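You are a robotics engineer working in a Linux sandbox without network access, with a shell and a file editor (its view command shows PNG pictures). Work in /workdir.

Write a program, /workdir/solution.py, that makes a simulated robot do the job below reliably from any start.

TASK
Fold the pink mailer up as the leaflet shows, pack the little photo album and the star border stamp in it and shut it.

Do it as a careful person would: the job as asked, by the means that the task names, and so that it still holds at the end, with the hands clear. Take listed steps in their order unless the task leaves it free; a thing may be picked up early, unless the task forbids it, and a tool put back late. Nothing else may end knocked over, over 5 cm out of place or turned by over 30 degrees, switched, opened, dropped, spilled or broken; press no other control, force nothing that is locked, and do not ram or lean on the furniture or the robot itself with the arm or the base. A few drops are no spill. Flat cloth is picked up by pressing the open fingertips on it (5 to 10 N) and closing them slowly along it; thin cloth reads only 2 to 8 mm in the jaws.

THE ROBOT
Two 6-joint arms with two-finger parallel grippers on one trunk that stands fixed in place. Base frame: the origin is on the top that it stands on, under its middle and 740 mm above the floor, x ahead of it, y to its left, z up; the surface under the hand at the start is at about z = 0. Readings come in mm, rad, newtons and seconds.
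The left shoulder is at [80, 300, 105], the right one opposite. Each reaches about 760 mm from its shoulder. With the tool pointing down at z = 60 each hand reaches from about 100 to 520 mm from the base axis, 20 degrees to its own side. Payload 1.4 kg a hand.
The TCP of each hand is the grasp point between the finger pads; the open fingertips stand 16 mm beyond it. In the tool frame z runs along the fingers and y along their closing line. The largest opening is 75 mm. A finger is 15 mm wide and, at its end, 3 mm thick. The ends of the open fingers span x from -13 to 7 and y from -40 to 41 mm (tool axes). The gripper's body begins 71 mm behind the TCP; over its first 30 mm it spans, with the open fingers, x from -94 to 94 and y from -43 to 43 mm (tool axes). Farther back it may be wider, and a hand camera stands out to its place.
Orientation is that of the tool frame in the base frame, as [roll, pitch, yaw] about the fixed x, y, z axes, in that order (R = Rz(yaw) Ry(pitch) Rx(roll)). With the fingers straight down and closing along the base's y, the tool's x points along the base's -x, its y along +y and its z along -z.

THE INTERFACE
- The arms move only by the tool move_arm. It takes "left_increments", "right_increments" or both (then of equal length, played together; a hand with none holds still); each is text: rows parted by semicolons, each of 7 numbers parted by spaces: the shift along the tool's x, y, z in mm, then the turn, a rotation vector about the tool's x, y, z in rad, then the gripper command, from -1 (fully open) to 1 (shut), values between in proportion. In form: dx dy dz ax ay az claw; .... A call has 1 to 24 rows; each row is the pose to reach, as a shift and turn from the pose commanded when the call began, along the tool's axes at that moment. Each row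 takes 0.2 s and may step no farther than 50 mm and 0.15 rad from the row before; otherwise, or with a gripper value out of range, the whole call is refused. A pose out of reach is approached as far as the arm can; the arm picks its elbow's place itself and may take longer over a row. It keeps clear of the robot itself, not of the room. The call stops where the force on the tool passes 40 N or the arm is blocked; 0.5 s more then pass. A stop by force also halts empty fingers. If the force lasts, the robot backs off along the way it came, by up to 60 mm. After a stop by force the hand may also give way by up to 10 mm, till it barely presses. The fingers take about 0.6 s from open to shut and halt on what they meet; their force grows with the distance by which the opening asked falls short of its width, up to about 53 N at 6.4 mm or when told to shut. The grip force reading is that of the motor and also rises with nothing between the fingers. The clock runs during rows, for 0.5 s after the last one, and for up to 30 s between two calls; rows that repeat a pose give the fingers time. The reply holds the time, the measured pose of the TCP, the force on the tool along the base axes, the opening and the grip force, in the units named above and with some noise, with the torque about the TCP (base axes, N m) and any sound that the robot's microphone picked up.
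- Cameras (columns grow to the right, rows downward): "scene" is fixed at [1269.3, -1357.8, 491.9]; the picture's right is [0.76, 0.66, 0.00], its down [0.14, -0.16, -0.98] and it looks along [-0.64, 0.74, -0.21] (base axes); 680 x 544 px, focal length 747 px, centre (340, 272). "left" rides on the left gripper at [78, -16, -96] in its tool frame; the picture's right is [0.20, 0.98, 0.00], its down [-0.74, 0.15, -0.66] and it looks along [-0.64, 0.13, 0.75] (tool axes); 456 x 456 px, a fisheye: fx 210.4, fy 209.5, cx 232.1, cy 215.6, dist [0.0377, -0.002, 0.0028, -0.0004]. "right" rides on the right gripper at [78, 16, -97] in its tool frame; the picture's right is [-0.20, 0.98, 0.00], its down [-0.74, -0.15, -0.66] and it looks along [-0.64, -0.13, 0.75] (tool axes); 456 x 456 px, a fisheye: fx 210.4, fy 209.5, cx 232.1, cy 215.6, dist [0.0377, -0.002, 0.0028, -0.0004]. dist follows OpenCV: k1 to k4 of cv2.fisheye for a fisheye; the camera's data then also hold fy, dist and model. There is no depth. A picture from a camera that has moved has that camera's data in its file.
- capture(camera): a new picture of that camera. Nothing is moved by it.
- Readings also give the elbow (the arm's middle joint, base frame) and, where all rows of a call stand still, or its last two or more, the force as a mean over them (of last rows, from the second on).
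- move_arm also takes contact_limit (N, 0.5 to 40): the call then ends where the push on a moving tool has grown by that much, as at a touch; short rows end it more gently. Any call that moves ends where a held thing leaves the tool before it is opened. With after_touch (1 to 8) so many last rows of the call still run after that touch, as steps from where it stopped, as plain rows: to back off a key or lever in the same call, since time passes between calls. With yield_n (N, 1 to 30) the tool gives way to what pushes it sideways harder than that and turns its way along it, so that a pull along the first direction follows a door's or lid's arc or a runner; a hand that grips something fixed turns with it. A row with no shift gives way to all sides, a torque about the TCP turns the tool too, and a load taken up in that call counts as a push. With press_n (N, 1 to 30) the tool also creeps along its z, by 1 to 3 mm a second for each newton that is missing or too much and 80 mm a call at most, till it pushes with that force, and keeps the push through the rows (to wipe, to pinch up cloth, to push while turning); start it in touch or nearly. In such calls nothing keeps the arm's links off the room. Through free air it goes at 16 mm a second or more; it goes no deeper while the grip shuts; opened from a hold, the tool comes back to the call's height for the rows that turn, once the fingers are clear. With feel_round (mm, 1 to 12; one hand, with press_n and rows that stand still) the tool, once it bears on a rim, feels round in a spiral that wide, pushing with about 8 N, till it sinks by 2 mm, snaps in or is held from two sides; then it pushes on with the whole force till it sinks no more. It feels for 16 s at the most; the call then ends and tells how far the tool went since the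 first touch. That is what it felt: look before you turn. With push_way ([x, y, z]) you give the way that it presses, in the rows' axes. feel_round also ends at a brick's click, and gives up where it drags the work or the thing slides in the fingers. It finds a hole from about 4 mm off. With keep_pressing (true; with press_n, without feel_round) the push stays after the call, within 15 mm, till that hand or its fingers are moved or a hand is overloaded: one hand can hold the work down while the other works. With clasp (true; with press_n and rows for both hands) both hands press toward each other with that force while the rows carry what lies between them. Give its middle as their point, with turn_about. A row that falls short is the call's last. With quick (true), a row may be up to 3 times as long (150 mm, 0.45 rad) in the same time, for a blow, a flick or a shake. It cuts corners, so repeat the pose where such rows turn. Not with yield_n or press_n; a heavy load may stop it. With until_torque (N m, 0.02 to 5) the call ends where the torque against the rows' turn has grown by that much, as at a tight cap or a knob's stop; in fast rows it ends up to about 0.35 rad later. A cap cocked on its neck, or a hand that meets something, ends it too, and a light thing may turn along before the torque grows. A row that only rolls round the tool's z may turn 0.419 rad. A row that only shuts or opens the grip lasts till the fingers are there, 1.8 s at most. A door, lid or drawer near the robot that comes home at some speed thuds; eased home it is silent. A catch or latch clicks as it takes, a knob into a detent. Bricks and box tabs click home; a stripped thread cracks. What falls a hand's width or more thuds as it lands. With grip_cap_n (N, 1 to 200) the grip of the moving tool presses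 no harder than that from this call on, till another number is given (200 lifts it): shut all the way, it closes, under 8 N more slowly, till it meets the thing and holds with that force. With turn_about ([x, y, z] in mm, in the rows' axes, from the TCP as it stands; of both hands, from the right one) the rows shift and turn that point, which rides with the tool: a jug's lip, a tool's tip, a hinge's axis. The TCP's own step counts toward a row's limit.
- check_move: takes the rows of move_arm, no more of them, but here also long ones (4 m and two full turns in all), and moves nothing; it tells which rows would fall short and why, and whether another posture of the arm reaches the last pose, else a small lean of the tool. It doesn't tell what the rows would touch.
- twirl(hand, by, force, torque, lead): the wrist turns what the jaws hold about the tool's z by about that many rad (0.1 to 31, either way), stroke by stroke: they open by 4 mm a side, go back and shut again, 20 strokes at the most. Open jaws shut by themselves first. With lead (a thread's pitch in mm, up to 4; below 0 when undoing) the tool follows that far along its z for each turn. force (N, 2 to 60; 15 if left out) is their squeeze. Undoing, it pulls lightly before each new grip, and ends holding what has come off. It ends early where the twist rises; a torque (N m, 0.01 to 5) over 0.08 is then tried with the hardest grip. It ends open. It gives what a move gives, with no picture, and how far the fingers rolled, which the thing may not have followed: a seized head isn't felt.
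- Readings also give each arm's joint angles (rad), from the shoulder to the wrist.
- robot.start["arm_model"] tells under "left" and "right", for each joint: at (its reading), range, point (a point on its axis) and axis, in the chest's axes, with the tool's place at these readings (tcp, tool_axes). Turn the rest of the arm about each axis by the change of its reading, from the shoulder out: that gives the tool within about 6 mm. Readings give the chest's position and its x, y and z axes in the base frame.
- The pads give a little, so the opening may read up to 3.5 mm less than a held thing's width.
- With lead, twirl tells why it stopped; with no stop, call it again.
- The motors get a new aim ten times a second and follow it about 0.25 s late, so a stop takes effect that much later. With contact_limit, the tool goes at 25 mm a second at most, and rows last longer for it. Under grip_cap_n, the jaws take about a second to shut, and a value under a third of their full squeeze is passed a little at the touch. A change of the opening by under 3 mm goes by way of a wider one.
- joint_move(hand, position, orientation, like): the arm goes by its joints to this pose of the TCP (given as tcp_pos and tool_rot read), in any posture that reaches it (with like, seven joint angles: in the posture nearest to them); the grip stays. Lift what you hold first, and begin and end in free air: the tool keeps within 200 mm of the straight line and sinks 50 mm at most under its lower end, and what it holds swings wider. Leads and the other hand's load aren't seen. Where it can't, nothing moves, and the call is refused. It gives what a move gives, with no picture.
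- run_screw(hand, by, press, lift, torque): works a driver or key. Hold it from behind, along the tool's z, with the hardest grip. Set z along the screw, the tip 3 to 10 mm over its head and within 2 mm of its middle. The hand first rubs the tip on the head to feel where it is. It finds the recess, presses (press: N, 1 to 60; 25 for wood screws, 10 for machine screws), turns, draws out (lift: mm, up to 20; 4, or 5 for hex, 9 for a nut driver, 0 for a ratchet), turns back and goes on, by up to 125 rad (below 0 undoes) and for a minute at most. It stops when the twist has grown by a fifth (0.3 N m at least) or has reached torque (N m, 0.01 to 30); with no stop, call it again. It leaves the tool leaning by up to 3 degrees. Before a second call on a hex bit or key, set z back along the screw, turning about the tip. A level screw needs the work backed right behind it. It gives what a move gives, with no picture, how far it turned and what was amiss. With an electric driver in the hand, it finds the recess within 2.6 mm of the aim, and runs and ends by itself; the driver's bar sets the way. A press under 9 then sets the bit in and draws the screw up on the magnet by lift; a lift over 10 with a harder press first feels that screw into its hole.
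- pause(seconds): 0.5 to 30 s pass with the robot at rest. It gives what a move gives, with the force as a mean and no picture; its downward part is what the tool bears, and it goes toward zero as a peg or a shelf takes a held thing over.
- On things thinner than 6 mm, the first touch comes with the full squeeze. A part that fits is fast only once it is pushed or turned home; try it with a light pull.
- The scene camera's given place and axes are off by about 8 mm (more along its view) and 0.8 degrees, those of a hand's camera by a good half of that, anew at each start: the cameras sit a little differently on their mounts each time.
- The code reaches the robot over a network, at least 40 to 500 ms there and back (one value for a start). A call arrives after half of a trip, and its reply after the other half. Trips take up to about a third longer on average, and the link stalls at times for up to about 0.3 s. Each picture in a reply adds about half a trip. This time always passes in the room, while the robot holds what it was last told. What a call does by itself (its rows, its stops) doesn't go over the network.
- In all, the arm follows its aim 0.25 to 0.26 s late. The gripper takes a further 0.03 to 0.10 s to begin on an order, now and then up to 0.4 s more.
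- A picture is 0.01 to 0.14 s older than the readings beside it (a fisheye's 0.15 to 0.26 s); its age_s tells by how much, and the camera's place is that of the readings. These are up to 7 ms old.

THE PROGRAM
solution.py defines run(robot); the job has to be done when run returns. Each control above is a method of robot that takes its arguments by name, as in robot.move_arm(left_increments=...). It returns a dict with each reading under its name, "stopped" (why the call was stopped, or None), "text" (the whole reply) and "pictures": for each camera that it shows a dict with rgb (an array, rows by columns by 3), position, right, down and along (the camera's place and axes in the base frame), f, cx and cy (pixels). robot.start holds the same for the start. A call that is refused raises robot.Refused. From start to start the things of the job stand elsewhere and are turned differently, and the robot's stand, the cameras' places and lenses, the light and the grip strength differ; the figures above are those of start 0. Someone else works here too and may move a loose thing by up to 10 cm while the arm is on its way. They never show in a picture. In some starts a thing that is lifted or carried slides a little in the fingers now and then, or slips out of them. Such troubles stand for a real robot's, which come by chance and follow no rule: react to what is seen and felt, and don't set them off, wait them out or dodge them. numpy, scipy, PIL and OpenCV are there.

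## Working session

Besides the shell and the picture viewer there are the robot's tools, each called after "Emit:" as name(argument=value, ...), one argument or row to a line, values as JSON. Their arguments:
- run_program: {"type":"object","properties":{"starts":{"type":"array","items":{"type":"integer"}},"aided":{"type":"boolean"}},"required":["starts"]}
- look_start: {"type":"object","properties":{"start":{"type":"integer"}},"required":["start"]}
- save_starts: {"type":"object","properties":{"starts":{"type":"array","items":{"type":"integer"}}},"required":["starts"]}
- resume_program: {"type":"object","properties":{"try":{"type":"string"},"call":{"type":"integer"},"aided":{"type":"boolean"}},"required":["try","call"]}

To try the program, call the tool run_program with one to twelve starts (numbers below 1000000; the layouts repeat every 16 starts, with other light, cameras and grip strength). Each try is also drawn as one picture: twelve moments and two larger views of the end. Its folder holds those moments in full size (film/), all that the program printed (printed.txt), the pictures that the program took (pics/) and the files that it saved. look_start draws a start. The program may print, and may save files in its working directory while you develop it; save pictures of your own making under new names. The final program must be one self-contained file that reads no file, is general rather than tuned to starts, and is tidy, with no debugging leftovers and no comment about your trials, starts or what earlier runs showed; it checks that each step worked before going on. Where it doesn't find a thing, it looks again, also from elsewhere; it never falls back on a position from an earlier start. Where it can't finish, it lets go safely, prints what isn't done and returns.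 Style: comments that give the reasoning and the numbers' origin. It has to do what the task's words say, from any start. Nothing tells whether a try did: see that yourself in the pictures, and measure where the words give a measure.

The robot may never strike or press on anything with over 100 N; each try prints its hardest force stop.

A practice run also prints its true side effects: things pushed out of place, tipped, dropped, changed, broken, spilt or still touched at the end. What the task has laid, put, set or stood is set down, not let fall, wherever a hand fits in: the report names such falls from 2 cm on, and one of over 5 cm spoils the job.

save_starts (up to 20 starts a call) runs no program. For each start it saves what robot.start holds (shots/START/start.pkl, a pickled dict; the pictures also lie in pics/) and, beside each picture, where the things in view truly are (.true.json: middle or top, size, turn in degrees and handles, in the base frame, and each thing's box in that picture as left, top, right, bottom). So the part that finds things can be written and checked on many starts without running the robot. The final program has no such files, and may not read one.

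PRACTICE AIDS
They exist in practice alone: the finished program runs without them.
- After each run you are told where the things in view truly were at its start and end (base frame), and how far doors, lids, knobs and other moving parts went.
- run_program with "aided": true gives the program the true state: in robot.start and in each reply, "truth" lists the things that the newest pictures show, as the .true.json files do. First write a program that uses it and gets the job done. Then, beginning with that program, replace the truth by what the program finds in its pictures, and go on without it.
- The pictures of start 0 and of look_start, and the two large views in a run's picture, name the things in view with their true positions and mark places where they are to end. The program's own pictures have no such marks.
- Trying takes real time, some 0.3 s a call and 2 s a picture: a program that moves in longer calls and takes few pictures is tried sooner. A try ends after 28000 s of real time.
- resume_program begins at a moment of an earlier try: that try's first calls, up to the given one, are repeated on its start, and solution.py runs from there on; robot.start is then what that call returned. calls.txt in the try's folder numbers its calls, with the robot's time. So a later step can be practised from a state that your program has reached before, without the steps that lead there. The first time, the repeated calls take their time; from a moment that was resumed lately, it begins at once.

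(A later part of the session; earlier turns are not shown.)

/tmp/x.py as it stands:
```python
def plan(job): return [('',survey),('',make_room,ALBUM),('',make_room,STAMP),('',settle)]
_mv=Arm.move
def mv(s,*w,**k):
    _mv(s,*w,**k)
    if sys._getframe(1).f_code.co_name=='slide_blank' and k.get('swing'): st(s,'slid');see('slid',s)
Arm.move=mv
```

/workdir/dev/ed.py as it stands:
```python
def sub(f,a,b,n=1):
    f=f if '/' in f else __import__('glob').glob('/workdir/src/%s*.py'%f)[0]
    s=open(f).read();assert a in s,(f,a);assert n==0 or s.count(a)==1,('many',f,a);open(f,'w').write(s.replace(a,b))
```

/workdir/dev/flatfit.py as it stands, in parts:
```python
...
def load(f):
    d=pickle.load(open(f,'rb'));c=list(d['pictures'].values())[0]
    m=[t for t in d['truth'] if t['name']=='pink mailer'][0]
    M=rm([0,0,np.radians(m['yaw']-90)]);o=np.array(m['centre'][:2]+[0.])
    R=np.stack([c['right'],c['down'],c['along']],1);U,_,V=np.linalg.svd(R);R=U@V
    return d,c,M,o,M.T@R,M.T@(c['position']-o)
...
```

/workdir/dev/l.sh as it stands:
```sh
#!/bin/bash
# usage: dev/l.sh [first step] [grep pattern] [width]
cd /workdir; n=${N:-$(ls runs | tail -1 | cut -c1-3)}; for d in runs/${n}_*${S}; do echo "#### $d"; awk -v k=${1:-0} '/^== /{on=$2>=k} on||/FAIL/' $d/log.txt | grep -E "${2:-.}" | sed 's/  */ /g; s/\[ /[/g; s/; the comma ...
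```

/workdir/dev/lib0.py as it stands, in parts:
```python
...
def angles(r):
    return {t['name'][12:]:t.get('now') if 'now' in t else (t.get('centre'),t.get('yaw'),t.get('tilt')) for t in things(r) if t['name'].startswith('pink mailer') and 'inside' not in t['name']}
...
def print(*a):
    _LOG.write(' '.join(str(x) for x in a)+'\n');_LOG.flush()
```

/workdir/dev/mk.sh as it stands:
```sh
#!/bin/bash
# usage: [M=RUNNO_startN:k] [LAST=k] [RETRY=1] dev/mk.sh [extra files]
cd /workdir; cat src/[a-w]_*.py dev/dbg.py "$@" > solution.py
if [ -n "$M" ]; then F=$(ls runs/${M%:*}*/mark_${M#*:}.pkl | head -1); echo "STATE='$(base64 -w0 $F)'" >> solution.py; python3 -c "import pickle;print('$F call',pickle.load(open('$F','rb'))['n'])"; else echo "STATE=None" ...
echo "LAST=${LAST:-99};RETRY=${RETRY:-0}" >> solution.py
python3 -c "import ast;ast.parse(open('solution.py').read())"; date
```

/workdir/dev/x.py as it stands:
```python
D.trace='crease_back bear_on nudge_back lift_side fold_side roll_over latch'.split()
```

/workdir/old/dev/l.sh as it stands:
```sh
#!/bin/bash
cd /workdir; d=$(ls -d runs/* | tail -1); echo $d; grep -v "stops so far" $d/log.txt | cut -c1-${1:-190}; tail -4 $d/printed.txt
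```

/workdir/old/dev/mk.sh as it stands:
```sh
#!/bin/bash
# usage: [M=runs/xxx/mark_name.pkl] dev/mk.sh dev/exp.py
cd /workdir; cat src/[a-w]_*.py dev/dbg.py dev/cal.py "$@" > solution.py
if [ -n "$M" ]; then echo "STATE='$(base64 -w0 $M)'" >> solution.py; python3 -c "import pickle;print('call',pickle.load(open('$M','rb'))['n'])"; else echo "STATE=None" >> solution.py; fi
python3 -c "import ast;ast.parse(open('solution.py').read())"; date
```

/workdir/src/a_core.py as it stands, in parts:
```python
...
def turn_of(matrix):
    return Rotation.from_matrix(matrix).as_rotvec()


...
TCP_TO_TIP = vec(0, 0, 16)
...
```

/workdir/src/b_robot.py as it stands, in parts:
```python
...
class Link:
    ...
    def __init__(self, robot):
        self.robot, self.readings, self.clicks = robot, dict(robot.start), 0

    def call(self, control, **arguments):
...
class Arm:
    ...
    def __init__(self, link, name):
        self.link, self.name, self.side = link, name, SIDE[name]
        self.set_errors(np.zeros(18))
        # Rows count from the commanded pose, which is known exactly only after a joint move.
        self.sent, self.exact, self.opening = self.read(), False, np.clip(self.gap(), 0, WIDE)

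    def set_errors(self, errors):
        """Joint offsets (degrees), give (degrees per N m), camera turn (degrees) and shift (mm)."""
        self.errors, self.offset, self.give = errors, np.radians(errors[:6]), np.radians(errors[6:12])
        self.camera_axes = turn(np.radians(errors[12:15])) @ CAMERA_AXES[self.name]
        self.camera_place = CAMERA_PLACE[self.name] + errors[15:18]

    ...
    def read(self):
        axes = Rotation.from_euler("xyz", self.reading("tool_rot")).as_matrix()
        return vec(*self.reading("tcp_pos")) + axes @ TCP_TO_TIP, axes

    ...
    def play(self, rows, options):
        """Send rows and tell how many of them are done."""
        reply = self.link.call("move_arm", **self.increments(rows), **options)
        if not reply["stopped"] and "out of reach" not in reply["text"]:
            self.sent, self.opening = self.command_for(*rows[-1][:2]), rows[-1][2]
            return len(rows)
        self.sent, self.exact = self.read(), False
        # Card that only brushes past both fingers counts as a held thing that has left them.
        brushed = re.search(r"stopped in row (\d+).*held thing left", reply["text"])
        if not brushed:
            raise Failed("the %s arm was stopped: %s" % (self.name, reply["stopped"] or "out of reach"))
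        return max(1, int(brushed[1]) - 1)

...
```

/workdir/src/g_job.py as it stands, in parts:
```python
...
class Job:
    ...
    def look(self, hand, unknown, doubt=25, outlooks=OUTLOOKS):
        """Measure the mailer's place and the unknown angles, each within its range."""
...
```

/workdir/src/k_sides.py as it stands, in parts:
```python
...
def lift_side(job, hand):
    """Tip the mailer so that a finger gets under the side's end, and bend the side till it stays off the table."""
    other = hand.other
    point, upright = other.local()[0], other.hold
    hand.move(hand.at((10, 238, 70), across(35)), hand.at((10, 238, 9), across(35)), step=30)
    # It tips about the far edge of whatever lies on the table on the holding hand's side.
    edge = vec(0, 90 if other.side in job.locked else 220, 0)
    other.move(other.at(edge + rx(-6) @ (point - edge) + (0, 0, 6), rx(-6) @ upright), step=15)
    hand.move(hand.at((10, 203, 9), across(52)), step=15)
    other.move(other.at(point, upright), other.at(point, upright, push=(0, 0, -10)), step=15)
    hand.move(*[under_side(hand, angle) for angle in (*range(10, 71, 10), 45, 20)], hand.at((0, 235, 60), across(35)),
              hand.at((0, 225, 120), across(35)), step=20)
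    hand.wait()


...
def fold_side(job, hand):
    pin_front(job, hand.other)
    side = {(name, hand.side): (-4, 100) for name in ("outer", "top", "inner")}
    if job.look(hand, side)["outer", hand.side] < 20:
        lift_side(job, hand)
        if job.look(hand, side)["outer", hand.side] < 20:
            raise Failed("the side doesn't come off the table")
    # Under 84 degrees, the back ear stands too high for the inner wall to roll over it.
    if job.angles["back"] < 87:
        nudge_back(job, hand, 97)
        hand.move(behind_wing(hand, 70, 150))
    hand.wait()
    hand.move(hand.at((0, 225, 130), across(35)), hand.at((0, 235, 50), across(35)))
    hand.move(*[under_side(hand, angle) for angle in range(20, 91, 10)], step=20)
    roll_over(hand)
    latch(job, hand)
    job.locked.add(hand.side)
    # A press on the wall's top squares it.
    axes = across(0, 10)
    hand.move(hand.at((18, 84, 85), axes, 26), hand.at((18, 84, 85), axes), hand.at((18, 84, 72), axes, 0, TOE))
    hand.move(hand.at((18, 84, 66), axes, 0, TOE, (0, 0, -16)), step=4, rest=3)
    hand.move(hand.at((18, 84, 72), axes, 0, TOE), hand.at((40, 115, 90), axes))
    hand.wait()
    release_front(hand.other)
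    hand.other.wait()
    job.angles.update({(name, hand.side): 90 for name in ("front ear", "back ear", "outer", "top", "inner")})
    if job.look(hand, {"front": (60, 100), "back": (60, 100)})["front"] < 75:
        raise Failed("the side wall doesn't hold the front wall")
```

```bash
cd /workdir && cat src/l_lid.py src/w_run.py dev/dbg.py dev/dry.py dev/ed.py
```

```text
# ---------------------------------------------------------------- the lid

FLAP_CREASE = -229.0
WINGS = ("wing", 1), ("wing", -1)


def on_panel_at(name, point, angles):
    """Where a point of the flat blank is, and how its panel is turned, at these angles."""
    axes, origin = panel_frames(angles)[name]
    return axes @ point + origin, axes


def flap_pose(job, hand, y, tilt, angle, opening=0, back=0):
    point, axes = on_panel_at("flap", (FLAP_CREASE - 22, y, CARD / 2), {**job.angles, "flap": angle})
    return hand.at(point, axes @ along(tilt, -90), opening, (0, 0, back))


def pinch_flap(job, hand, y, tilt):
    angle = job.look(hand, {"lid": (-15, 25), "flap": (-20, 70)})["flap"]
    hand.move(hand.at((-10, 100, 205), along(40), 40), flap_pose(job, hand, y, tilt, angle, 40, 85),
              flap_pose(job, hand, y, tilt, angle, 40), flap_pose(job, hand, y, tilt, angle), step=30, rest=2)
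    hand.check_pinch("the flap")


def fold_wing(job, hand):
    """Sweep a wing flat against the standing lid, which the other hand holds by the flap."""
    wing = "wing", hand.side
    hand.wait()
    pinch_flap(job, hand.other, 35, 40)
    # Farther ahead, the elbow doesn't swing out so wide.
    hand.other.carry(HOME + (25, 0, 0))
    job.look(hand, {}, outlooks=BESIDE)

    def pose(angle):
        point, _ = on_panel_at(("wing", 1), (-183, 120.2, -3 - 3 * abs(sin(angle))), {**job.angles, ("wing", 1): angle})
        return hand.at(point, along(45, np.interp(angle, (45, 160), (-4, 20))))

    hand.move(hand.at((0, 190, 150), along(45, -4)), hand.at((-90, 165, 140), along(45, -4)), pose(-22), step=30)
    hand.move(*map(pose, range(-10, 171, 15)), step=20)
    job.dwell(CREASING_TIME)
    hand.move(*map(pose, (140, 110, 80)), hand.at((0, 170, 140), along(45)))
    hand.other.withdraw()
    hand.other.wait()
    if job.look(hand, {wing: (0, 130)})[wing] < 85:
        raise Failed("the wing doesn't stay folded")


def bend_flap(job, hand):
    """Turn the mailer a little, so that the wrist can lean far enough forward, and give the flap its first bend."""
    other = hand.other
    other.wait()
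    pinch_flap(job, hand, -10, 48)
    hand.carry(vec(260, 0, 15 * hand.side))
    job.look(other, {}, outlooks=BESIDE)
    other.move(other.at((0, 140, 110), across(35)), other.at((0, 85, 74), across(35)), step=30)
    other.move(other.at((0, 85, 66), across(35)), other.at((0, 85, 67), across(35), push=(0, 0, -10)), step=4)
    hand.move(*[flap_pose(job, hand, -10, 48, angle) for angle in np.linspace(job.angles["flap"], 85, 7)], swing=0.08)
    job.dwell(CREASING_TIME / 2)
    hand.move(*[flap_pose(job, hand, -10, 48, *rest) for rest in ((65,), (47,), (45, 40), (45, 40, 85))])


def shut_lid(job):
    """Bring the lid down with the flap held in between two fingers, so that it passes inside the front wall."""
    hand = job.nearer_hand(job.where[1])
    bend_flap(job, hand)

    def astride(lid, flap, on_lid=40, on_flap=42, above=0):
        """The fingers on the lid and on the flap, at these distances from the crease between them."""
        angles = {"back": 88, "lid": lid, "flap": flap}
        rear, _ = on_panel_at("lid", (FLAP_CREASE + on_lid, 0, 0), angles)
        front, _ = on_panel_at("flap", (FLAP_CREASE - on_flap, 0, 0), angles)
        span = np.linalg.norm(front - rear)
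        lean = np.clip(np.degrees(np.arcsin((rear - front)[2] / span)), -35, 32)
        return hand.at(front + ry(lean) @ (0, 0, above), along(35, lean), span, TOE - rear_pad(span))

    def on_top(lid, push=None):
        point, _ = on_panel_at("lid", (FLAP_CREASE + 22, 0, 0), {"back": 90, "lid": lid})
        return hand.at(point, along(30, -12), 40, TOE + rear_pad(40), push)

    hand.move(astride(-2, 45, 30, 45, 35), astride(-2, 45, 30, 45, 3), step=30)
    hand.move(*[astride(0, flap, 35, 44) for flap in (60, 75, 90, 105, 120, 135)], step=12)
    job.dwell(CREASING_TIME / 2)
    hand.move(*[astride(lid, 132) for lid in (10, 20, 30, 40, 50, 58)], step=12)
    hand.move(astride(66, 122, 40, 38), astride(75, 108, 34, 24), step=8)
    hand.move(on_top(80), on_top(90), step=6)
    hand.move(on_top(92, (0, 0, -6)), step=4, rest=5)
    hand.move(on_top(90), on_top(75), hand.at((25, 60, 130), along(25), 40), step=15)
    hand.other.withdraw(0)
    hand.other.wait()
    job.angles.update(lid=95, flap=85)
    angles = job.look(hand, {"lid": (30, 100), "flap": (0, 110)})
    if angles["back"] + angles["lid"] < 174 or angles["flap"] < 50:
        raise Failed("the lid isn't shut")
    hand.wait()


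# ---------------------------------------------------------------- the job

def plan(job):
    """The steps in the leaflet's order."""
    return [("find the mailer", survey),
            ("clear the album out of the way", make_room, ALBUM),
            ("clear the stamp out of the way", make_room, STAMP),
            ("lay the blank ready", settle),
            ("fold the front wall up", lift_front),
            ("fold the back wall up", start_back),
            ("crease the back wall", crease_back),
            ("fold the right ears in", fold_ears, job.right),
            ("fold and lock the right wall", fold_side, job.right),
            ("fold the left ears in", fold_ears, job.left),
            ("fold and lock the left wall", fold_side, job.left),
            ("pack the album", pack, ALBUM, CARD),
            ("pack the stamp", pack, STAMP, CARD + ALBUM.size[2]),
            ("fold the right wing", fold_wing, job.right),
            ("fold the left wing", fold_wing, job.left),
            ("shut the lid", shut_lid)]


def clear_hands(job):
    """Set down or let go of whatever the hands hold, and take them away from the mailer."""
    for hand in job.hands:
        hand.hold = None
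        held = [item for item in (ALBUM, STAMP) if not hand.opening and abs(hand.gap() - item.size[1]) < 5]
        tip, axes = hand.pose()
        if held:
            hand.move((vec(*tip[:2], 95), axes, 0))
            hand.move(hand.at((0, 250, 95), along(), where=HOME))
            set_aside(job, hand, held[0], 0)
        elif job.where is not None and (tip[2] < 90 or hand.local()[0][1] < 170):
            hand.withdraw(max(40, hand.opening))
    for hand in job.hands:
        hand.wait()


def attempt(job, step, *arguments):
    """Each step begins with a look at how things stand, so a step that went wrong can be begun again."""
    for tries_left in (2, 1, 0):
        try:
            return step(job, *arguments)
        except Failed as failure:
            print("Trouble: %s." % failure)
            clear_hands(job)
            if not tries_left:
                raise


def run(robot):
    job = Job(robot)
    steps = plan(job)
    while steps:
        try:
            attempt(job, *steps[0][1:])
        except Failed as failure:
            print("Stopped, as %s. Not done: %s." % (failure, "; ".join(step[0] for step in steps)))
            return
        steps.pop(0)
    print("The mailer is folded, packed and shut.")

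import pickle,time,sys,base64,traceback,zlib
np.set_printoptions(precision=1,suppress=True,linewidth=200)
_LOG=open('log.txt','w')
def log(*a):
    _LOG.write(' '.join(str(x) for x in a)+'\n');_LOG.flush()
NAMES={'front wall':'front','back wall':'back','lid':'lid','tuck flap':'flap'}
SHORT={'front':'F','back':'B','lid':'L','flap':'f'}
for _s,_t in(('right',1),('left',-1)):
    for _n,_k,_z in(('inner wall','inner','in'),('wall top','top','top'),('outer wall','outer','out'),('front ear','front ear','fe'),('back ear','back ear','be'),('lid wing','wing','w')):
        NAMES[_s+' '+_n]=(_k,_t);SHORT[_k,_t]=_z+'+-'[_t<0]
class D: n=0;where=None;tilt=0;ang={};items={};job=None;view=None
_call=Link.call
def call(s,control,**a):
    D.n+=1
    try: r=_call(s,control,**a)
    except Failed as e: log('   [%d] REFUSED'%D.n,e);raise
    for t in r.get('truth') or []:
        if t['name']=='pink mailer': D.where=vec(*t['centre'][:2],t['yaw']-90);D.tilt=t['tilt']
        elif 'now' in t and t['name'][12:] in NAMES: D.ang[NAMES[t['name'][12:]]]=t['now']
        elif t['name'][-5:] in('album','stamp') and 'centre' in t: D.items[t['name'][-5:]]=(*t['centre'],t['yaw'],t['tilt'])
    for l in r['text'].split('\n'):
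        if not l.startswith(('left_','right_','time','chest','taken','truth','every row')) and 'joints allow' not in l and 'stops so far' not in l: log('   [%d]'%D.n,l[:170])
    if control=='capture':
        c=a['camera'];p=r['pictures'][c];cv2.imwrite('v%03d%s.png'%(D.n,c[0]),p['rgb'][...,::-1]);J=D.job
        f=sys._getframe();st=[]
        while f: st.append(f.f_code.co_name);f=f.f_back
        pickle.dump(dict(lens={k:x for k,x in p.items() if k!='rgb'},cam=c,where=D.where,tilt=D.tilt,ang=dict(D.ang),items=dict(D.items),errors={h.name:h.errors for h in J.hands},poses={h.name:(*h.pose(),h.gap()) for h in J.hands},prior=(J.where,dict(J.angles)),stack=st,tag=getattr(D,'tag',None)),open('v%03d.pkl'%D.n,'wb'))
    elif control=='move_arm' and D.trace:
        f=sys._getframe()
        while f.f_code.co_name in('call','play','travel','move','g'): f=f.f_back
        h=D.job.left if 'left_increments' in a else D.job.right
        if f.f_code.co_name in D.trace:
            D.tag='t';s.call('capture',camera=h.name);M=(rz(D.job.where[2])@h.mirror).T
            log('[%d]'%D.n,f.f_code.co_name[:9],h.name[0],h.local()[0].round(),'e',(M@(h.pose()[0]-h.aim()[0])).round(),'F',(M@h.reading('contact_force')).round(),'g%.0f'%h.gap(),(D.where+D.bias).round(),'tilt %d'%D.tilt if D.tilt>1 else '',angs(D.ang,[k for k in D.ang if abs(D.ang[k]-D.last.get(k,0))>1]));D.last.update({k:v for k,v in D.ang.items() if abs(v-D.last.get(k,0))>1});D.tag=None
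    return r
D.trace=();D.last={}
Link.call=call
def angs(a,keys=None): return ' '.join('%s=%.0f'%(SHORT[k],x) for k,x in sorted(a.items(),key=str) if (k in keys if keys is not None else abs(x)>2.5 and not(isinstance(k,tuple) and k[0]!='wing' and abs(x-90)<3.5 and a.get(('outer',k[1]),0)>80)))
def st(h,tag=''):
    M=(rz(D.job.where[2])@h.mirror).T
    log('   [%d]'%D.n,tag,h.name[0],h.local()[0],'err',M@(h.pose()[0]-h.aim()[0]),'F',M@h.reading('contact_force'),'gap',h.gap())
def see(tag,*cams):
    D.tag=tag
    for c in cams: D.job.link.call('capture',camera=getattr(c,'name',c))
    D.tag=None;log('[%d]'%D.n,tag,D.where,'tilt %d'%D.tilt if D.tilt>1 else '',angs(D.ang))
def wrap(name,after,owner=None):
    f=getattr(owner,name) if owner else globals()[name]
    def g(*a,**k):
        r=f(*a,**k);after(r,*a,**k);return r
    g.__name__=name
    setattr(owner,name,g) if owner else globals().__setitem__(name,g)
wrap('search_blank',lambda r,*a:log('search',r[0],'%.2f'%r[1],'true',D.where))
wrap('calibrate',lambda r,arms,shots,*a:log('cal',r[0],'true',D.where,'n',len(shots),'miss',r[1].round(0).astype(int),'cam',*[h.errors[15:] for h in arms]))
wrap('search',lambda r,s,*a,**k:log('[%d]'%D.n,s.name,'%.2f'%r[0],r[1],'true',D.items.get(s.name)),Item)
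wrap('feel_down',lambda r,s,*a:st(s,'felt %.1f'%r),Arm)
wrap('choose_grasp',lambda r,*a:r[1] and log('   grasp',r))
def _fit(r,views,where,angles,unknown,span):
    keys=set(unknown)|{k for k in('front','back') if angles.get(k)}
    log('[%d]'%D.n,'fit',views[0].arm.name[0],r[0],'s %.2f n %d'%(r[2].mean(),len(r[2])),angs(r[1],keys),*(['| d',r[0]-D.where-D.bias,angs(D.ang,keys)] if D.where is not None else []))
D.bias=np.zeros(3)
wrap('fit_mailer',_fit)
def _bias(r,*a):
    if D.where is not None: D.bias=r[0]-D.where
wrap('calibrate',_bias)
def mark(J,k):
    s=dict(n=D.n,k=k,job={a:b for a,b in J.__dict__.items() if a not in('link','hands','left','right','places')},places={i.name:p for i,p in J.places.items()},
      hands=[{a:b for a,b in h.__dict__.items() if a not in('link','job','other')} for h in J.hands],readings={a:b for a,b in J.link.readings.items() if a not in('pictures','truth','text')},D=(D.where,D.ang,D.items,D.bias))
    pickle.dump(s,open('mark_%d.pkl'%k,'wb'))
def restore(J):
    s=pickle.loads(base64.b64decode(STATE));D.n=s['n'];J.__dict__.update(s['job']);J.places={i:s['places'][i.name] for i in(ALBUM,STAMP) if i.name in s['places']}
    for h,d in zip(J.hands,s['hands']): h.__dict__.update(d)
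    J.link.readings.update(s['readings']);D.where,D.ang,D.items,D.bias=s['D'];return s['k']
def run(robot):
    J=D.job=Job(robot);first=restore(J) if STATE else 0
    for k,(what,step,*args) in enumerate(plan(J)):
        if k<first: continue
        if k: mark(J,k)
        if k>=LAST: break
        log('==',k,step.__name__,*[getattr(a,"name","") for a in args],'call',D.n,'t=%.0f'%J.link.readings['time'])
        try: attempt(J,step,*args) if RETRY else step(J,*args)
        except Exception as e:
            log('FAIL',repr(e),[(t.name,t.lineno) for t in traceback.extract_tb(e.__traceback__)][1:4]);see('end','left','right','scene');return
    see('END t=%.0f'%J.link.readings['time'],'scene');log(D.items)
"""Dry run against an ideal robot: usage dry.py blank_y yaw ; prints joint margins and clearances per move."""
import os,sys
exec(open('/workdir/dev/geo.py').read())
YB,YAW=float(sys.argv[1]),float(sys.argv[2]);ONLY=sys.argv[3:] 
class Fake:
    Refused=ZeroDivisionError
    start={h+k:v for h in HANDS for k,v in(('_tcp_pos',[398,298*SIDE[h],130]),('_tool_rot',[3.14,0,3.14]),('_opening',75),('_contact_force',[0,0,0]))}
    def __getattr__(s,k): return lambda **a:{'text':'every row is in reach'}
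J=Job(Fake())
Arm.read=lambda s:s.sent
Arm.gap=lambda s:max(2.6,s.opening)
Arm.picture=lambda s:None
def feel(s,d): p,R=s.aim();s.sent=(p-(0,0,10),R);return p[2]-10
Arm.feel_down=feel
search_blank=lambda v:(vec(250,YB,YAW),1)
fit_camera=lambda v,w:1
calibrate=lambda a,s,t,w:(w,[0])
check_held=lambda h,i:0
Item.search=lambda s,v,near=None,*a:(1,vec(250,YB+(330 if s is STAMP else -380),30) if near is None else vec(*near))
CNT={};LOW=[]
def fit_mailer(v,w,a,u,span):
    a=dict(a);CNT[STEP]=n=CNT.get(STEP,0)+1;f=STEP[1].__name__
    for k in u:
        if k=='front': a[k]=0 if f=='lift_front' and n==1 else 55 if f in('lift_front','start_back') else 84 if J.locked else 53
        elif k=='back': a[k]=65 if f=='start_back' or f=='crease_back' and n<3 else 86 if J.locked else 82
        elif k in('lid','flap'): a[k]=a.get(k,0)
        elif k[0] in('outer','top','inner'): a[k]=33 if k[0]=='outer' and n>1 else 0
        elif f=='crease_back': a[k]=0
        else: a[k]=95 if k[0]=='wing' else 86 if n>2 else 0
    return w,a,np.ones(3),0
def play(s,rows,options):
    J.link.clicks+=2;worst=near=low=mast=own=(999,);wide=(0,)
    for i,(tip,R,g) in enumerate(rows):
        s.sent=s.command_for(tip,R);s.opening=g;h=s.name
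        if ONLY and STEP[1].__name__ not in ONLY: continue
        worst=min(worst,(*margin(h,tip,R),i))
        if i%2 and i<len(rows)-1: continue
        S={a.name:shapes(a.name,*a.aim(),a.opening) for a in J.hands}
        near=min(near,min((round(dist(u,v)),a,b,i) for a,u in S['left'].items() for b,v in S['right'].items()))
        low=min(low,min((round(v[:,2].min()),a,i) for a,v in S[h].items() if a[:3]!='fin'))
        mast=min(mast,min((round(dist(v,m)),a,i) for a,v in S[h].items() if a not in('upper','fore','j4') for m in(S[h]['upper'],cyl((60,300*SIDE[h],0),(60,300*SIDE[h],130),45),cyl((-10,0,0),(-10,0,85),55,16),cyl((-10,0,80),(-110,0,500),20))))
        wide=max(wide,max((round(v[:,1].max()),a,i) for a,v in S[h].items()));LOW.extend(p for v in S[h].values() for p in v if p[2]<30 and STEP[1].__name__ not in('pack','make_room','settle'))
    o=['J%d %.0f @%d'%(worst[1],worst[0],worst[2])] if worst[0]<6 else []
    if near[0]<22: o.append('arms %s'%(near,))
    if low[0]<8: o.append('table %s'%(low,))
    if mast[0]<28: o.append('mast %s'%(mast,))
    if wide[0]>398: o.append('wall %s'%(wide,))
    f=sys._getframe()
    while f.f_code.co_name in('play','travel','move','wait','look','withdraw','carry'): f=f.f_back
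    if o: print(' ',STEP[1].__name__,s.name[0],f.f_code.co_name,f.f_lineno,*o,'/%d'%len(rows))
    return 24
Arm.play=play
print('== blank',YB,YAW)
for STEP in plan(J): STEP[1](J,*STEP[2:])
LOW=np.array(LOW)
if len(LOW): print('low:',[(x,int(abs(LOW[abs(LOW[:,0]-x)<=10,1]).max(initial=0))) for x in range(110,420,20)])
def sub(f,a,b,n=1):
    f=f if '/' in f else __import__('glob').glob('/workdir/src/%s*.py'%f)[0]
    s=open(f).read();assert a in s,(f,a);assert n==0 or s.count(a)==1,('many',f,a);open(f,'w').write(s.replace(a,b))
```

```bash
cd /workdir && N=051 S=t0 dev/l.sh 7 . 150 | tail -48; for s in 5 9; do N=051 S=t$s dev/l.sh 8 'fit|END' 170 | tail -6; done
```

```text
#### runs/051_start0
== 7 fold_ears right call 221 t=478
[224] fit l [318.2 3.9 3.4] s 0.67 n 358 B=91 F=59 | d [0.9 1.4 -0.3] B=91 F=59
[231] fit r [282.2 -5 -0.6] s 0.78 n 361 B=87 F=89 be-=-22 fe-=2 | d [0.9 -2.5 -0.3] B=86 F=89 be-=-21 fe-=1
[242] fit r [284.4 -3.3 -1.2] s 0.80 n 375 B=85 F=90 be-=88 fe-=88 | d [0.1 -1.9 0.1] B=84 F=90 be-=88 fe-=89
== 8 fold_side right call 242 t=546
[244] fit r [284 -3 -1] s 0.80 n 374 B=85 F=90 in-=4 out-=-2 top-=-4 | d [-0.3 -1.5 0.3] B=84 F=90 in-=0 out-=0 top-=0
[246] lift_side r [10 242 8] e [-10 157 -122] F [-0 0 -0] g0 [284 -1 -1] B=84 F=90 be-=88 fe-=89
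[248] lift_side l [55 67 38] e [8 -4 28] F [-0 0 -1] g2 [281 1 -1] tilt 9 F=82 in+=1 out+=2 top+=1
[250] lift_side r [10 206 8] e [0 -32 -1] F [-1 0 2] g0 [281 1 -1] tilt 9 
[252] lift_side l [54 64 17] e [-2 -0 -23] F [-0 3 9] g2 [281 1 -1] F=88 in-=4 out-=7 out+=1 top-=4
[254] lift_side r [1 225 119] e [-9 22 110] F [1 1 -2] g0 [281 1 -2] in-=1 top-=1
[257] fit r [281.1 -0.7 -1.4] s 0.74 n 367 B=85 F=88 in-=12 out-=22 top-=34 | d [-0.2 -1.3 0.9] B=84 F=88 in-=1 out-=23 top-=1
[259] nudge_bac r [-107 112 109] e [-131 25 -21] F [0 2 1] g0 [281 1 -1] B=91 out-=23
[261] fold_side r [-102 150 110] e [5 38 -1] F [0 -0 -1] g0 [281 1 -1] 
[264] fold_side r [0 238 48] e [-20 -1 -92] F [1 0 1] g0 [281 1 -1] 
[266] fold_side r [-0 95 109] e [-0 -140 59] F [-1 1 -1] g0 [281 3 -2] L=0 be-=89 in-=4 out-=82 top-=5
[268] roll_over r [-5 73 41] e [-5 -20 -72] F [-2 1 2] g42 [281 3 -2] B=89 in-=53 out-=87 top-=81
 [269] stopped in row 5 (right hand): the held thing left the tool
[270] latch r [-6 75 39] e [-2 -2 -2] F [0 -2 1] g30 [281 3 -2] be-=90 fe-=90 in-=54 out-=90 top-=99
[272] latch r [-7 75 38] e [-2 -1 -1] F [2 -3 10] g27 [281 3 -2] in-=53
[274] latch r [-9 84 40] e [-2 3 4] F [-1 -2 4] g9 [279 2 -2] B=87 in-=108 top-=72
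 [275] heard: click, click
[276] latch r [-9 83 39] e [-2 -5 1] F [5 -3 7] g12 [279 2 -2] in-=99 top-=81
[278] latch r [-7 77 38] e [-0 -11 0] F [2 -1 -0] g26 [279 2 -2] in-=98
[280] fold_side r [23 83 72] e [31 7 33] F [-0 0 0] g0 [279 2 -2] 
[282] fold_side r [31 82 63] e [6 -2 -7] F [-0 -0 19] g0 [279 2 -2] in-=90 top-=90
[284] fold_side r [40 114 87] e [-4 33 35] F [0 -0 -1] g0 [279 2 -2] 
[290] fit r [282.1 -2.9 -2.2] s 0.79 n 333 B=87 F=88 | d [0.9 -1.5 0.1] B=87 F=87
[291] END t=639 [281 -1 -2] B=87 F=87 be+=-21
{'album': (157.0, -425.0, 10.0, -87.0, 0), 'stamp': (249.0, 291.0, 11.0, 180.0, 0)}
#### runs/051_start5
[224] fit r [283.5 -3.5 -1.1] s 0.73 n 369 B=83 F=90 in-=6 out-=-3 top-=-4 | d [2.3 0.1 0.6] B=83 F=90 in-=-0 out-=0 top-=0
[237] fit r [279.4 -1.4 -1.8] s 0.73 n 375 B=83 F=88 in-=9 out-=22 top-=-4 | d [2.3 -0.8 -0.1] B=82 F=88 in-=1 out-=23 top-=1
[267] fit r [280.3 -1.7 -1.5] s 0.72 n 336 B=87 F=89 | d [3.2 -0.1 0.2] B=87 F=88
[268] END t=505 [298 -5 -2] B=87 F=88 be+=-13 in-=95 top-=84
#### runs/051_start9
[268] fit r [283.4 -0.6 -0.8] s 0.73 n 366 B=86 F=89 in-=-3 out-=-1 top-=-3 | d [1.4 -1.9 -0.6] B=85 F=89 in-=0 out-=0 top-=0
[281] fit r [279.8 3 -1 ] s 0.73 n 375 B=86 F=87 in-=11 out-=21 top-=-5 | d [0.9 -1.3 -0.9] B=85 F=87 in-=1 out-=22 top-=1
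[311] fit r [279.3 2.8 -1.8] s 0.72 n 333 B=87 F=87 | d [1.4 -1.5 -0.6] B=87 F=88
[312] END t=588 [275 1 -2] B=87 F=88 be+=-25 top-=86
```

```bash
cd /workdir && python3 - <<'E'
exec(open('dev/ed.py').read())
sub('k','(*range(10, 71, 10), 45, 20)','(*range(10, 81, 10), 50, 20)')
sub('k','''    if job.look(hand, side)["outer", hand.side] < 20:
        lift_side(job, hand)
        if job.look(hand, side)["outer", hand.side] < 20:''','''    if job.look(hand, side)["outer", hand.side] < 20:
        lift_side(job, hand)
        if job.look(hand, side)["outer", hand.side] < 18:''')
sub('k','''    if job.angles["back"] < 87:''','''    if job.angles["back"] < 87 and not job.locked:''')
E
echo "D.trace='fold_side roll_over latch pack let_go_of fold_wing bend_flap shut_lid pinch_flap'.split()" > dev/x.py; M=051_start0:9 dev/mk.sh dev/x.py
```

```text
runs/051_start0/mark_9.pkl call 290
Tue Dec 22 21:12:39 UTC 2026
```

Emit:
resume_program(
  try="051_start0",
  call=290,
  aided=true,
)

```text
start 0: the program ran to its end; ended at 907 s after 131 calls; force stops 0; side effects: swap stars is still touched; picture: runs/052_start0/film.png
truly, at the start (base frame, mm): pink mailer middle [248.0, -33.0, 2.0], turned 71.0 degrees; little photo album middle [157.0, -425.0, 10.0], turned -87.0 degrees; pink mailer inside top [244.0, -32.0, 3.0], turned 71.0 degrees; star border stamp middle [177.0, 250.0, 11.0], turned 84.0 degrees; pink mailer right inner wall middle [310.0, 146.0, 2.0], turned to 0.0 degrees (shut 90.0, open 0.0); pink mailer right wall top middle [298.0, 113.0, 2.0], turned to 0.0 degrees (shut 90.0, open 0.0); pink mailer right outer wall middle [287.0, 80.0, 2.0], turned to -0.0 degrees (shut 90.0, open 0.0); pink mailer right front ear middle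 [366.0, 42.0, 2.0], turned to -0.0 degrees (shut 90.0, open 0.0); pink mailer right back ear middle [202.0, 99.0, 2.0], turned to 0.0 degrees (shut 90.0, open 0.0); pink mailer right lid wing middle [115.0, 119.0, 2.0], turned to 0.0 degrees (shut 90.0, open 0.0); pink mailer left inner wall middle [186.0, -212.0, 2.0], turned to 0.0 degrees (shut 90.0, open 0.0); folded cream baby top middle [-149.0, -787.0, 34.0], turned 91.0 degrees; folded blue baby top middle [-154.0, -788.0, 14.0], turned 89.0 degrees; pink mailer front wall middle [331.0, -62.0, 2.0], turned to 0.0 degrees (shut 90.0, open 0.0); cream keepsake tray middle [-152.0, -790.0, 13.0], turned 90.0 degrees; pink mailer left wall top middle [197.0, -179.0, 2.0], turned to 0.0 degrees (shut 90.0, open 0.0)
truly, at the end (base frame, mm): pink mailer middle [282.0, -5.0, 2.0], turned 88.0 degrees; little photo album middle [276.0, -1.0, 13.0], turned 88.0 degrees; pink mailer inside top [278.0, -5.0, 3.0], turned 88.0 degrees; star border stamp middle [286.0, -9.0, 35.0], turned 88.0 degrees; pink mailer front wall middle [339.0, -7.0, 33.0], turned to 88.3 degrees (shut 90.0, open 0.0); pink mailer back wall middle [224.0, -3.0, 33.0], turned to 87.0 degrees (shut 90.0, open 0.0); pink mailer left inner wall middle [279.0, -86.0, 34.0], turned to 90.2 degrees (shut 90.0, open 0.0); pink mailer right inner wall middle [284.0, 76.0, 35.0], turned to 98.8 degrees (shut 90.0, open 0.0); pink mailer left wall top middle [279.0, -90.0, 65.0], turned to 89.1 degrees (shut 90.0, open 0.0); pink mailer right wall top middle [284.0, 80.0, 65.0], turned to 80.4 degrees (shut 90.0, open 0.0); pink mailer left outer wall middle [279.0, -94.0, 33.0], turned to 89.5 degrees (shut 90.0, open 0.0); pink mailer right outer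 wall middle [284.0, 83.0, 33.0], turned to 89.6 degrees (shut 90.0, open 0.0); pink mailer right back ear middle [251.0, 81.0, 33.0], turned to 89.5 degrees (shut 90.0, open 0.0); pink mailer lid middle [219.0, -3.0, 119.0], turned to 0.0 degrees (shut 90.0, open 0.0); pink mailer left lid wing middle [217.0, -103.0, 120.0], turned to 0.6 degrees (shut 90.0, open 0.0); pink mailer right lid wing middle [222.0, 97.0, 120.0], turned to 0.2 degrees (shut 90.0, open 0.0)
truly, parts that move: pink mailer right inner wall turns from 90 (shut) to 0 (open) degrees: 0 at the start, -0.1 to 111.8 on the way, 98.8 at the end; pink mailer right wall top turns from 90 (shut) to 0 (open) degrees: 0 at the start, -0.4 to 99.1 on the way, 80.4 at the end; pink mailer right outer wall turns from 90 (shut) to 0 (open) degrees: -0 at the start, -1.7 to 90.4 on the way, 89.6 at the end; pink mailer right front ear turns from 90 (shut) to 0 (open) degrees: -0 at the start, -0 to 152.6 on the way, 89.5 at the end; pink mailer right back ear turns from 90 (shut) to 0 (open) degrees: 0 at the start, -42.7 to 154.3 on the way, 89.5 at the end; pink mailer right lid wing turns from 90 (shut) to 0 (open) degrees: 0 at the start, 0 to 0.2 on the way, 0.2 at the end; pink mailer left inner wall turns from 90 (shut) to 0 (open) degrees: 0 at the start, 0 to 107.9 on the way, 90.2 at the end; pink mailer front wall turns from 90 (shut) to 0 (open) degrees: 0 at the start, -5.6 to 108.6 on the way, 88.3 at the end
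```

```bash
cd /workdir; dev/l.sh 9 . 150
```

```text
#### runs/052_start0
== 9 fold_ears left call 290 t=639
[292] fit r [282.9 -3.7 -2.4] s 0.79 n 333 B=87 F=87 | d [1.6 -2.3 -0.1] B=87 F=87
[298] fit l [282.2 -0.1 -2.2] s 0.75 n 317 B=87 F=89 be+=-22 fe+=0 | d [-0 1.4 0.1] B=87 F=89 be+=-21 fe+=0
[309] fit l [289.9 -2.5 -1.8] s 0.72 n 331 B=87 F=91 be+=91 fe+=90 | d [0.6 2 0.5] B=87 F=91 be+=92 fe+=91
== 10 fold_side left call 309 t=702
[311] fit l [290.5 -1.8 -1.7] s 0.78 n 327 B=87 F=91 in+=27 out+=-2 top+=-5 | d [1.2 2.6 0.6] B=87 F=91 in+=1 out+=0 top+=1
[319] fit l [287.3 -3.6 -1.5] s 0.79 n 341 B=87 F=89 in+=8 out+=28 top+=-4 | d [1.1 1.9 -0.2] B=87 F=88 in+=1 out+=10 top+=1
[322] fold_side l [5 229 49] e [4 -15 -91] F [-1 -1 0] g0 [286 -5 -1] B=87 F=88 be-=90 be+=92 fe-=90 fe+=91 in-=90 in+=1 out-=90 out+=29 top-=89 top+=
[324] fold_side l [4 90 118] e [4 -145 68] F [2 1 0] g0 [286 -5 -1] in+=4 out+=85 top+=5
[326] roll_over l [-2 70 51] e [-2 -22 -62] F [-3 2 2] g42 [286 -5 -1] in+=16 out+=89 top+=98
[328] latch l [-4 75 45] e [0 -2 4] F [1 0 3] g27 [286 -5 -1] be+=90 in+=44 out+=90
[330] latch l [-4 82 47] e [3 1 11] F [-2 -1 5] g9 [286 -5 -1] fe+=90 in+=112 top+=68
 [331] heard: click, click
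[332] latch l [-4 83 46] e [3 -5 8] F [1 3 5] g11 [286 -5 -1] in+=100 top+=80
[334] latch l [-3 74 44] e [0 -11 10] F [2 -1 -0] g26 [286 -5 -1] in+=99
[336] fold_side l [28 79 79] e [35 3 40] F [0 -0 1] g0 [286 -5 -1] 
[338] fold_side l [48 76 60] e [23 -8 -11] F [-1 1 0] g0 [286 -5 -1] 
[340] fold_side l [45 110 93] e [1 29 42] F [0 1 -1] g0 [286 -5 -1] 
[345] fit l [287.4 -4 -1.6] s 0.80 n 296 B=87 F=88 | d [1.1 1.4 -0.3] B=87 F=88
== 11 pack album call 345 t=781
[348] fit r [288 -6.7 -1.7] s 0.77 n 299 B=87 F=89 | d [1.7 -1.3 -0.4] B=87 F=88
[353] album 0.82 [154 -427 273] true (157.0, -425.0, 10.0, -87.0, 0)
[356] album 0.82 [153 -427 273] true (157.0, -425.0, 10.0, -87.0, 0)
 [362] felt 3.4 r [-122.8 414.9 2.4] err [0.4 -1.3 2.3] F [0.4 -0.3 8.9] gap 75.0
[366] pack r [14 204 25] e [137 -212 -2] F [2 -0 -0] g51 [286 -5 -1] 
[368] fit l [284.9 -5.8 -1.9] s 0.86 n 274 B=87 F=93 | d [-1.4 -0.3 -0.7] B=87 F=88
[371] pack r [-3 7 93] e [-22 -198 69] F [1 0 -0] g51 [286 -5 -1] 
[372] album 0.67 [279.9 -6.8 89 ] true (280.0, -1.0, 92.0, 88.0, 2)
[374] pack r [-3 7 19] e [-1 -1 -73] F [-1 1 0] g51 [286 -5 -1] 
 [376] felt 14.9 r [-3.5 6.5 14 ] err [-1.5 -0.4 3 ] F [1.5 -2.2 7.1] gap 51.4
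[378] pack r [-4 6 15] e [-2 -1 4] F [-2 2 -1] g51 [286 -5 -1] 
[380] let_go_of r [-3 7 84] e [-1 -0 69] F [-0 -0 -0] g62 [282 -5 -2] 
[381] album 0.85 [275.9 -1.8 88 ] true (276.0, -1.0, 13.0, 88.0, 0)
[383] pack r [16 61 130] e [18 54 45] F [2 -2 1] g75 [282 -5 -2] 
== 12 pack stamp call 384 t=850
[386] fit l [282.7 -3.9 -1.9] s 0.79 n 296 B=87 F=88 | d [0.4 1.5 0.4] B=87 F=88
[390] stamp 0.80 [249 293 -1] true (249.0, 291.0, 11.0, 180.0, 0)
[393] stamp 0.80 [249 294 -1] true (249.0, 291.0, 11.0, 180.0, 0)
 [400] felt 2.5 l [-46.9 289 -1 ] err [4.5 -7.5 2 ] F [4.2 -3.7 27.9] gap 74.7
[404] pack l [22 197 24] e [73 -99 -1] F [-1 2 -1] g40 [282 -5 -2] 
[406] fit r [284 -8.1 -1.7] s 0.92 n 284 B=87 F=101 | d [1.8 -2.6 0.6] B=87 F=88
[409] pack l [2 3 102] e [-13 -206 78] F [1 -1 -0] g40 [282 -5 -2] 
[410] stamp 0.43 [284 19.9 101 ] true (285.0, -8.0, 106.0, 88.0, 4)
[412] pack l [2 2 48] e [4 -6 -44] F [-2 1 -1] g40 [282 -5 -2] 
FAIL Failed('the left hand felt no table') [('pack', 1032), ('g', 1523), ('feel_down', 304)]
[421] end [282 -5 -2] B=87 F=88 in+=99 top+=80
```

```bash
cd /workdir && ls runs/052_start0 | head -20 | tr '\n' ' '; head -c 600 runs/052_start0/calls.txt; cat > /tmp/a.py <<'E'
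import glob,pickle,numpy as np
exec(open('/workdir/dev/geo.py').read())
np.set_printoptions(precision=1,suppress=True)
for r in ('051_start0','052_start0'):
  for k in range(1,14):
    try: s=pickle.load(open(f'/workdir/runs/{r}/mark_{k}.pkl','rb'))
    except: continue
    o=[]
    for h in s['hands']:
        n=h['name'];R=Rotation.from_euler('xyz',s['readings'][n+'_tool_rot']).as_matrix();p=np.array(s['readings'][n+'_tcp_pos'])+R@TCP_TO_TIP
        o+=[n[0],p-h['sent'][0],np.degrees(turn_of(R@h['sent'][1].T)),h['exact']]
    print(r,k,*o)
E
python3 /tmp/a.py
```

```text
calls.txt film film.png log.txt mark_10.pkl mark_11.pkl mark_12.pkl mark_9.pkl pics printed.txt solution.py v292.pkl v292r.png v298.pkl v298l.png v309.pkl v309l.png v311.pkl v311l.png v319.pkl 1 2.2 s move_arm
2 3.4 s joint_move
3 8.3 s move_arm
4 9.5 s joint_move
5 10.0 s capture
6 10.8 s capture
7 15.8 s move_arm
8 19.6 s move_arm
9 20.2 s capture
10 23.1 s move_arm
11 23.6 s capture
12 28.2 s move_arm
13 28.7 s capture
14 32.0 s move_arm
15 32.5 s capture
16 35.8 s move_arm
17 36.4 s capture
18 42.6 s move_arm
19 44.5 s move_arm
20 46.5 s move_arm
21 47.0 s capture
22 50.0 s move_arm
23 50.5 s capture
24 55.0 s move_arm
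25 55.5 s capture
26 58.8 s move_arm
27 59.3 s capture
28 62.6 s move_arm
29 63.1 s capture
30 69.4 s move_arm
31 71.2 s move_arm
32 76.3 s move_arm
33 76.8 s cap051_start0 1 l [ 0.7  0.2 -0.3] [ 0.4 -0.   0.1] True r [-0.  -0.9 -0.9] [-0.4 -0.1 -0.2] True
051_start0 2 l [ 0.6  0.1 -0.2] [ 0.4 -0.1  0.1] True r [-0.8 -1.6 -0.2] [-0.5  0.5 -0.3] True
051_start0 3 l [-0.1  0.8 -0.8] [0.4 0.4 0.2] True r [-0.8 -1.1 -0.2] [-0.3  0.6 -0.2] True
051_start0 4 l [-0.6  1.  -0.3] [ 0.4 -0.1  0.1] True r [-0.4  0.2 -0.9] [-0.4 -0.  -0.3] True
051_start0 5 l [-0.3  0.7  0.6] [ 0.1 -0.3  0. ] True r [ 0.4 -0.7 -1.1] [-0.5 -0.1 -0.3] True
051_start0 6 l [ 0.2 -0.7 -0.1] [-0.3  0.  -0.3] True r [ 0.7 -2.5 -0.5] [-0.7 -0.3 -0.6] True
051_start0 7 l [-0.4 -1.8  1.1] [-0.4 -0.   0.4] True r [-0.8 -0.4 -2.3] [-0.3  0.2 -0.2] True
051_start0 8 l [ 8.2 -8.8  7.2] [-2.5 -1.9 -0.8] True r [ 1.2 -0.  -0.9] [-0.2  0.2 -0.2] True
051_start0 9 l [ 5.6  1.  -1.1] [-2.5 -0.7 -0.4] True r [-2.6 -0.9 -0.6] [0.3 0.3 0.2] True
052_start0 9 l [ 5.6  1.  -1.1] [-2.5 -0.7 -0.4] True r [-2.6 -0.9 -0.6] [0.3 0.3 0.2] True
052_start0 10 l [ 2.  -0.8  5.7] [-2.8 -0.7 -1. ] True r [12.6  9.4 10.2] [ 2.8 -3.6  1. ] True
052_start0 11 l [ 1.9 -0.1  7.4] [-2.7 -0.7 -0.6] True r [1.1 2.1 1.4] [ 0.5 -0.3 -0.2] True
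052_start0 12 l [ 4.2 -1.6 -1.8] [-2.5 -1.  -0.4] True r [ 1.9 -0.6  1.4] [-0.5 -0.2 -0.3] True
```

```bash
cd /workdir && grep -h "^   \[" runs/051_start*/log.txt runs/052*/log.txt | grep -v felt | sed 's/^ *\[[0-9]*\]//' | sed 's/[0-9]\+/N/g' | sort | uniq -c | sort -rn | head; grep -h "joints allow" runs/0[0-3]*/log.txt runs/0[0-3]*/printed.txt 2>/dev/null | head -3 | cut -c1-300; cat > /tmp/a.py <<'E'
import glob,pickle,numpy as np
exec(open('/workdir/dev/geo.py').read())
np.set_printoptions(precision=1,suppress=True)
for r in ('051_start5','051_start9'):
  for k in range(5,14):
    try: s=pickle.load(open(f'/workdir/runs/{r}/mark_{k}.pkl','rb'))
    except: continue
    o=[]
    for h in s['hands']:
        n=h['name'];R=Rotation.from_euler('xyz',s['readings'][n+'_tool_rot']).as_matrix();p=np.array(s['readings'][n+'_tcp_pos'])+R@TCP_TO_TIP
        o+=[n[0],p-h['sent'][0],np.degrees(turn_of(R@h['sent'][1].T)),h['exact']]
    print(r,k,*o)
E
python3 /tmp/a.py; grep -n "^   \[2[2-9]" runs/051_start0/log.txt
```

```text
      4  stopped in row N (right hand): the held thing left the tool; the commanded pose is now the measured one
      4  heard: click, click
      1  stopped in row N (left hand): the held thing left the tool; the commanded pose is now the measured one
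      1  left hand would fall short: row N, N, N, N, N, N, N, N, N, N, N, N, N, N, N, N (row N: the arm would meet the robot's body; short by N.N mm and N.N rad; no clear
      1  left hand would fall short: row N, N, N, N, N, N, N, N, N, N, N, N, N, N (row N: the arm would meet the robot's body; short by N.N mm and N.N rad; no clear posture
      1  left hand would fall short: row N (row N: the arm would meet the robot's body; short by N.N mm and N.N rad; no clear posture reaches the last pose from here; it does wit
      1  left hand would fall short: row N (row N: the arm would meet the robot's body; short by N.N mm and N.N rad; another posture of the arm reaches the last pose)
right joints allow a turn about the tool's z of: [2.967, -1.396]
left joints allow a turn about the tool's z of: [2.269, -1.92]
right joints allow a turn about the tool's z of: [2.094, -2.269]
051_start5 5 l [-0.9 -0.4  0.8] [ 0.  -0.3  0. ] True r [-0.4  0.4 -1.1] [-0.1  0.4  0.2] True
051_start5 6 l [-2.   0.3  0. ] [ 0.3 -0.5  0.1] True r [ 0.1 -0.1 -0.9] [0.2 0.1 0.3] True
051_start5 7 l [-2.9 -1.5  1.6] [-0.5 -0.  -0. ] True r [-1.  -1.7 -1.1] [0.1 0.3 0.4] True
051_start5 8 l [ 6.8 -9.8  9.1] [-2.4 -2.3 -1. ] True r [-1.1  0.2  1.3] [0.2 0.  0.4] True
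051_start5 9 l [-1.4  0.8 -0.8] [ 0.3 -0.3  0.1] True r [-0.1 -1.2  0.5] [-0.   0.5  0.2] True
051_start9 5 l [ 1.1  1.2 -1.4] [ 0.4  0.1 -0.1] True r [-0.2 -0.  -0.3] [-0.2  0.  -0.4] True
051_start9 6 l [ 1.5  2.2 -1.2] [ 0.9 -0.2 -0. ] True r [-0.6  1.  -1.6] [0.2 0.1 0.2] True
051_start9 7 l [ 0.6 -0.2 -1.6] [ 0.1  0.3 -0.1] True r [-0.4 -0.1  0.3] [0.  0.1 0.3] True
051_start9 8 l [ 7.2 -8.1  6.7] [-2.5 -1.8 -0.7] True r [-1.5  0.  -1. ] [0.  0.2 0.3] True
051_start9 9 l [ 2.   2.  -1.6] [ 0.7 -0.   0.1] True r [-1.3 -0.5 -0.9] [ 0.2 -0.   0.4] True
63:   [269] stopped in row 5 (right hand): the held thing left the tool; the commanded pose is now the measured one
67:   [275] heard: click, click
```

```bash
cd /workdir && python3 - <<'E'
exec(open('dev/ed.py').read())
sub('b','''        self.robot, self.readings, self.clicks = robot, dict(robot.start), 0
''','''        self.robot, self.readings, self.clicks, self.arms = robot, dict(robot.start), 0, []
''')
sub('b','''        self.set_errors(np.zeros(18))
''','''        link.arms.append(self)
        self.set_errors(np.zeros(18))
''')
sub('b','''        self.sent, self.exact = self.read(), False
''','''        # A stop sets the commanded poses of both arms to their measured ones.
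        for arm in self.link.arms:
            arm.sent, arm.exact = arm.read(), False
''')
sub('dev/dbg.py',"for h,d in zip(J.hands,s['hands']): h.__dict__.update(d)","for h,d in zip(J.hands,s['hands']): h.__dict__.update(d);h.exact=h.hold is not None")
E
echo "D.trace='fold_wing bend_flap shut_lid pinch_flap'.split()" > dev/x.py; M=052_start0:12 dev/mk.sh dev/x.py
```

```text
runs/052_start0/mark_12.pkl call 384
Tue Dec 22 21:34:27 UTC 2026
```

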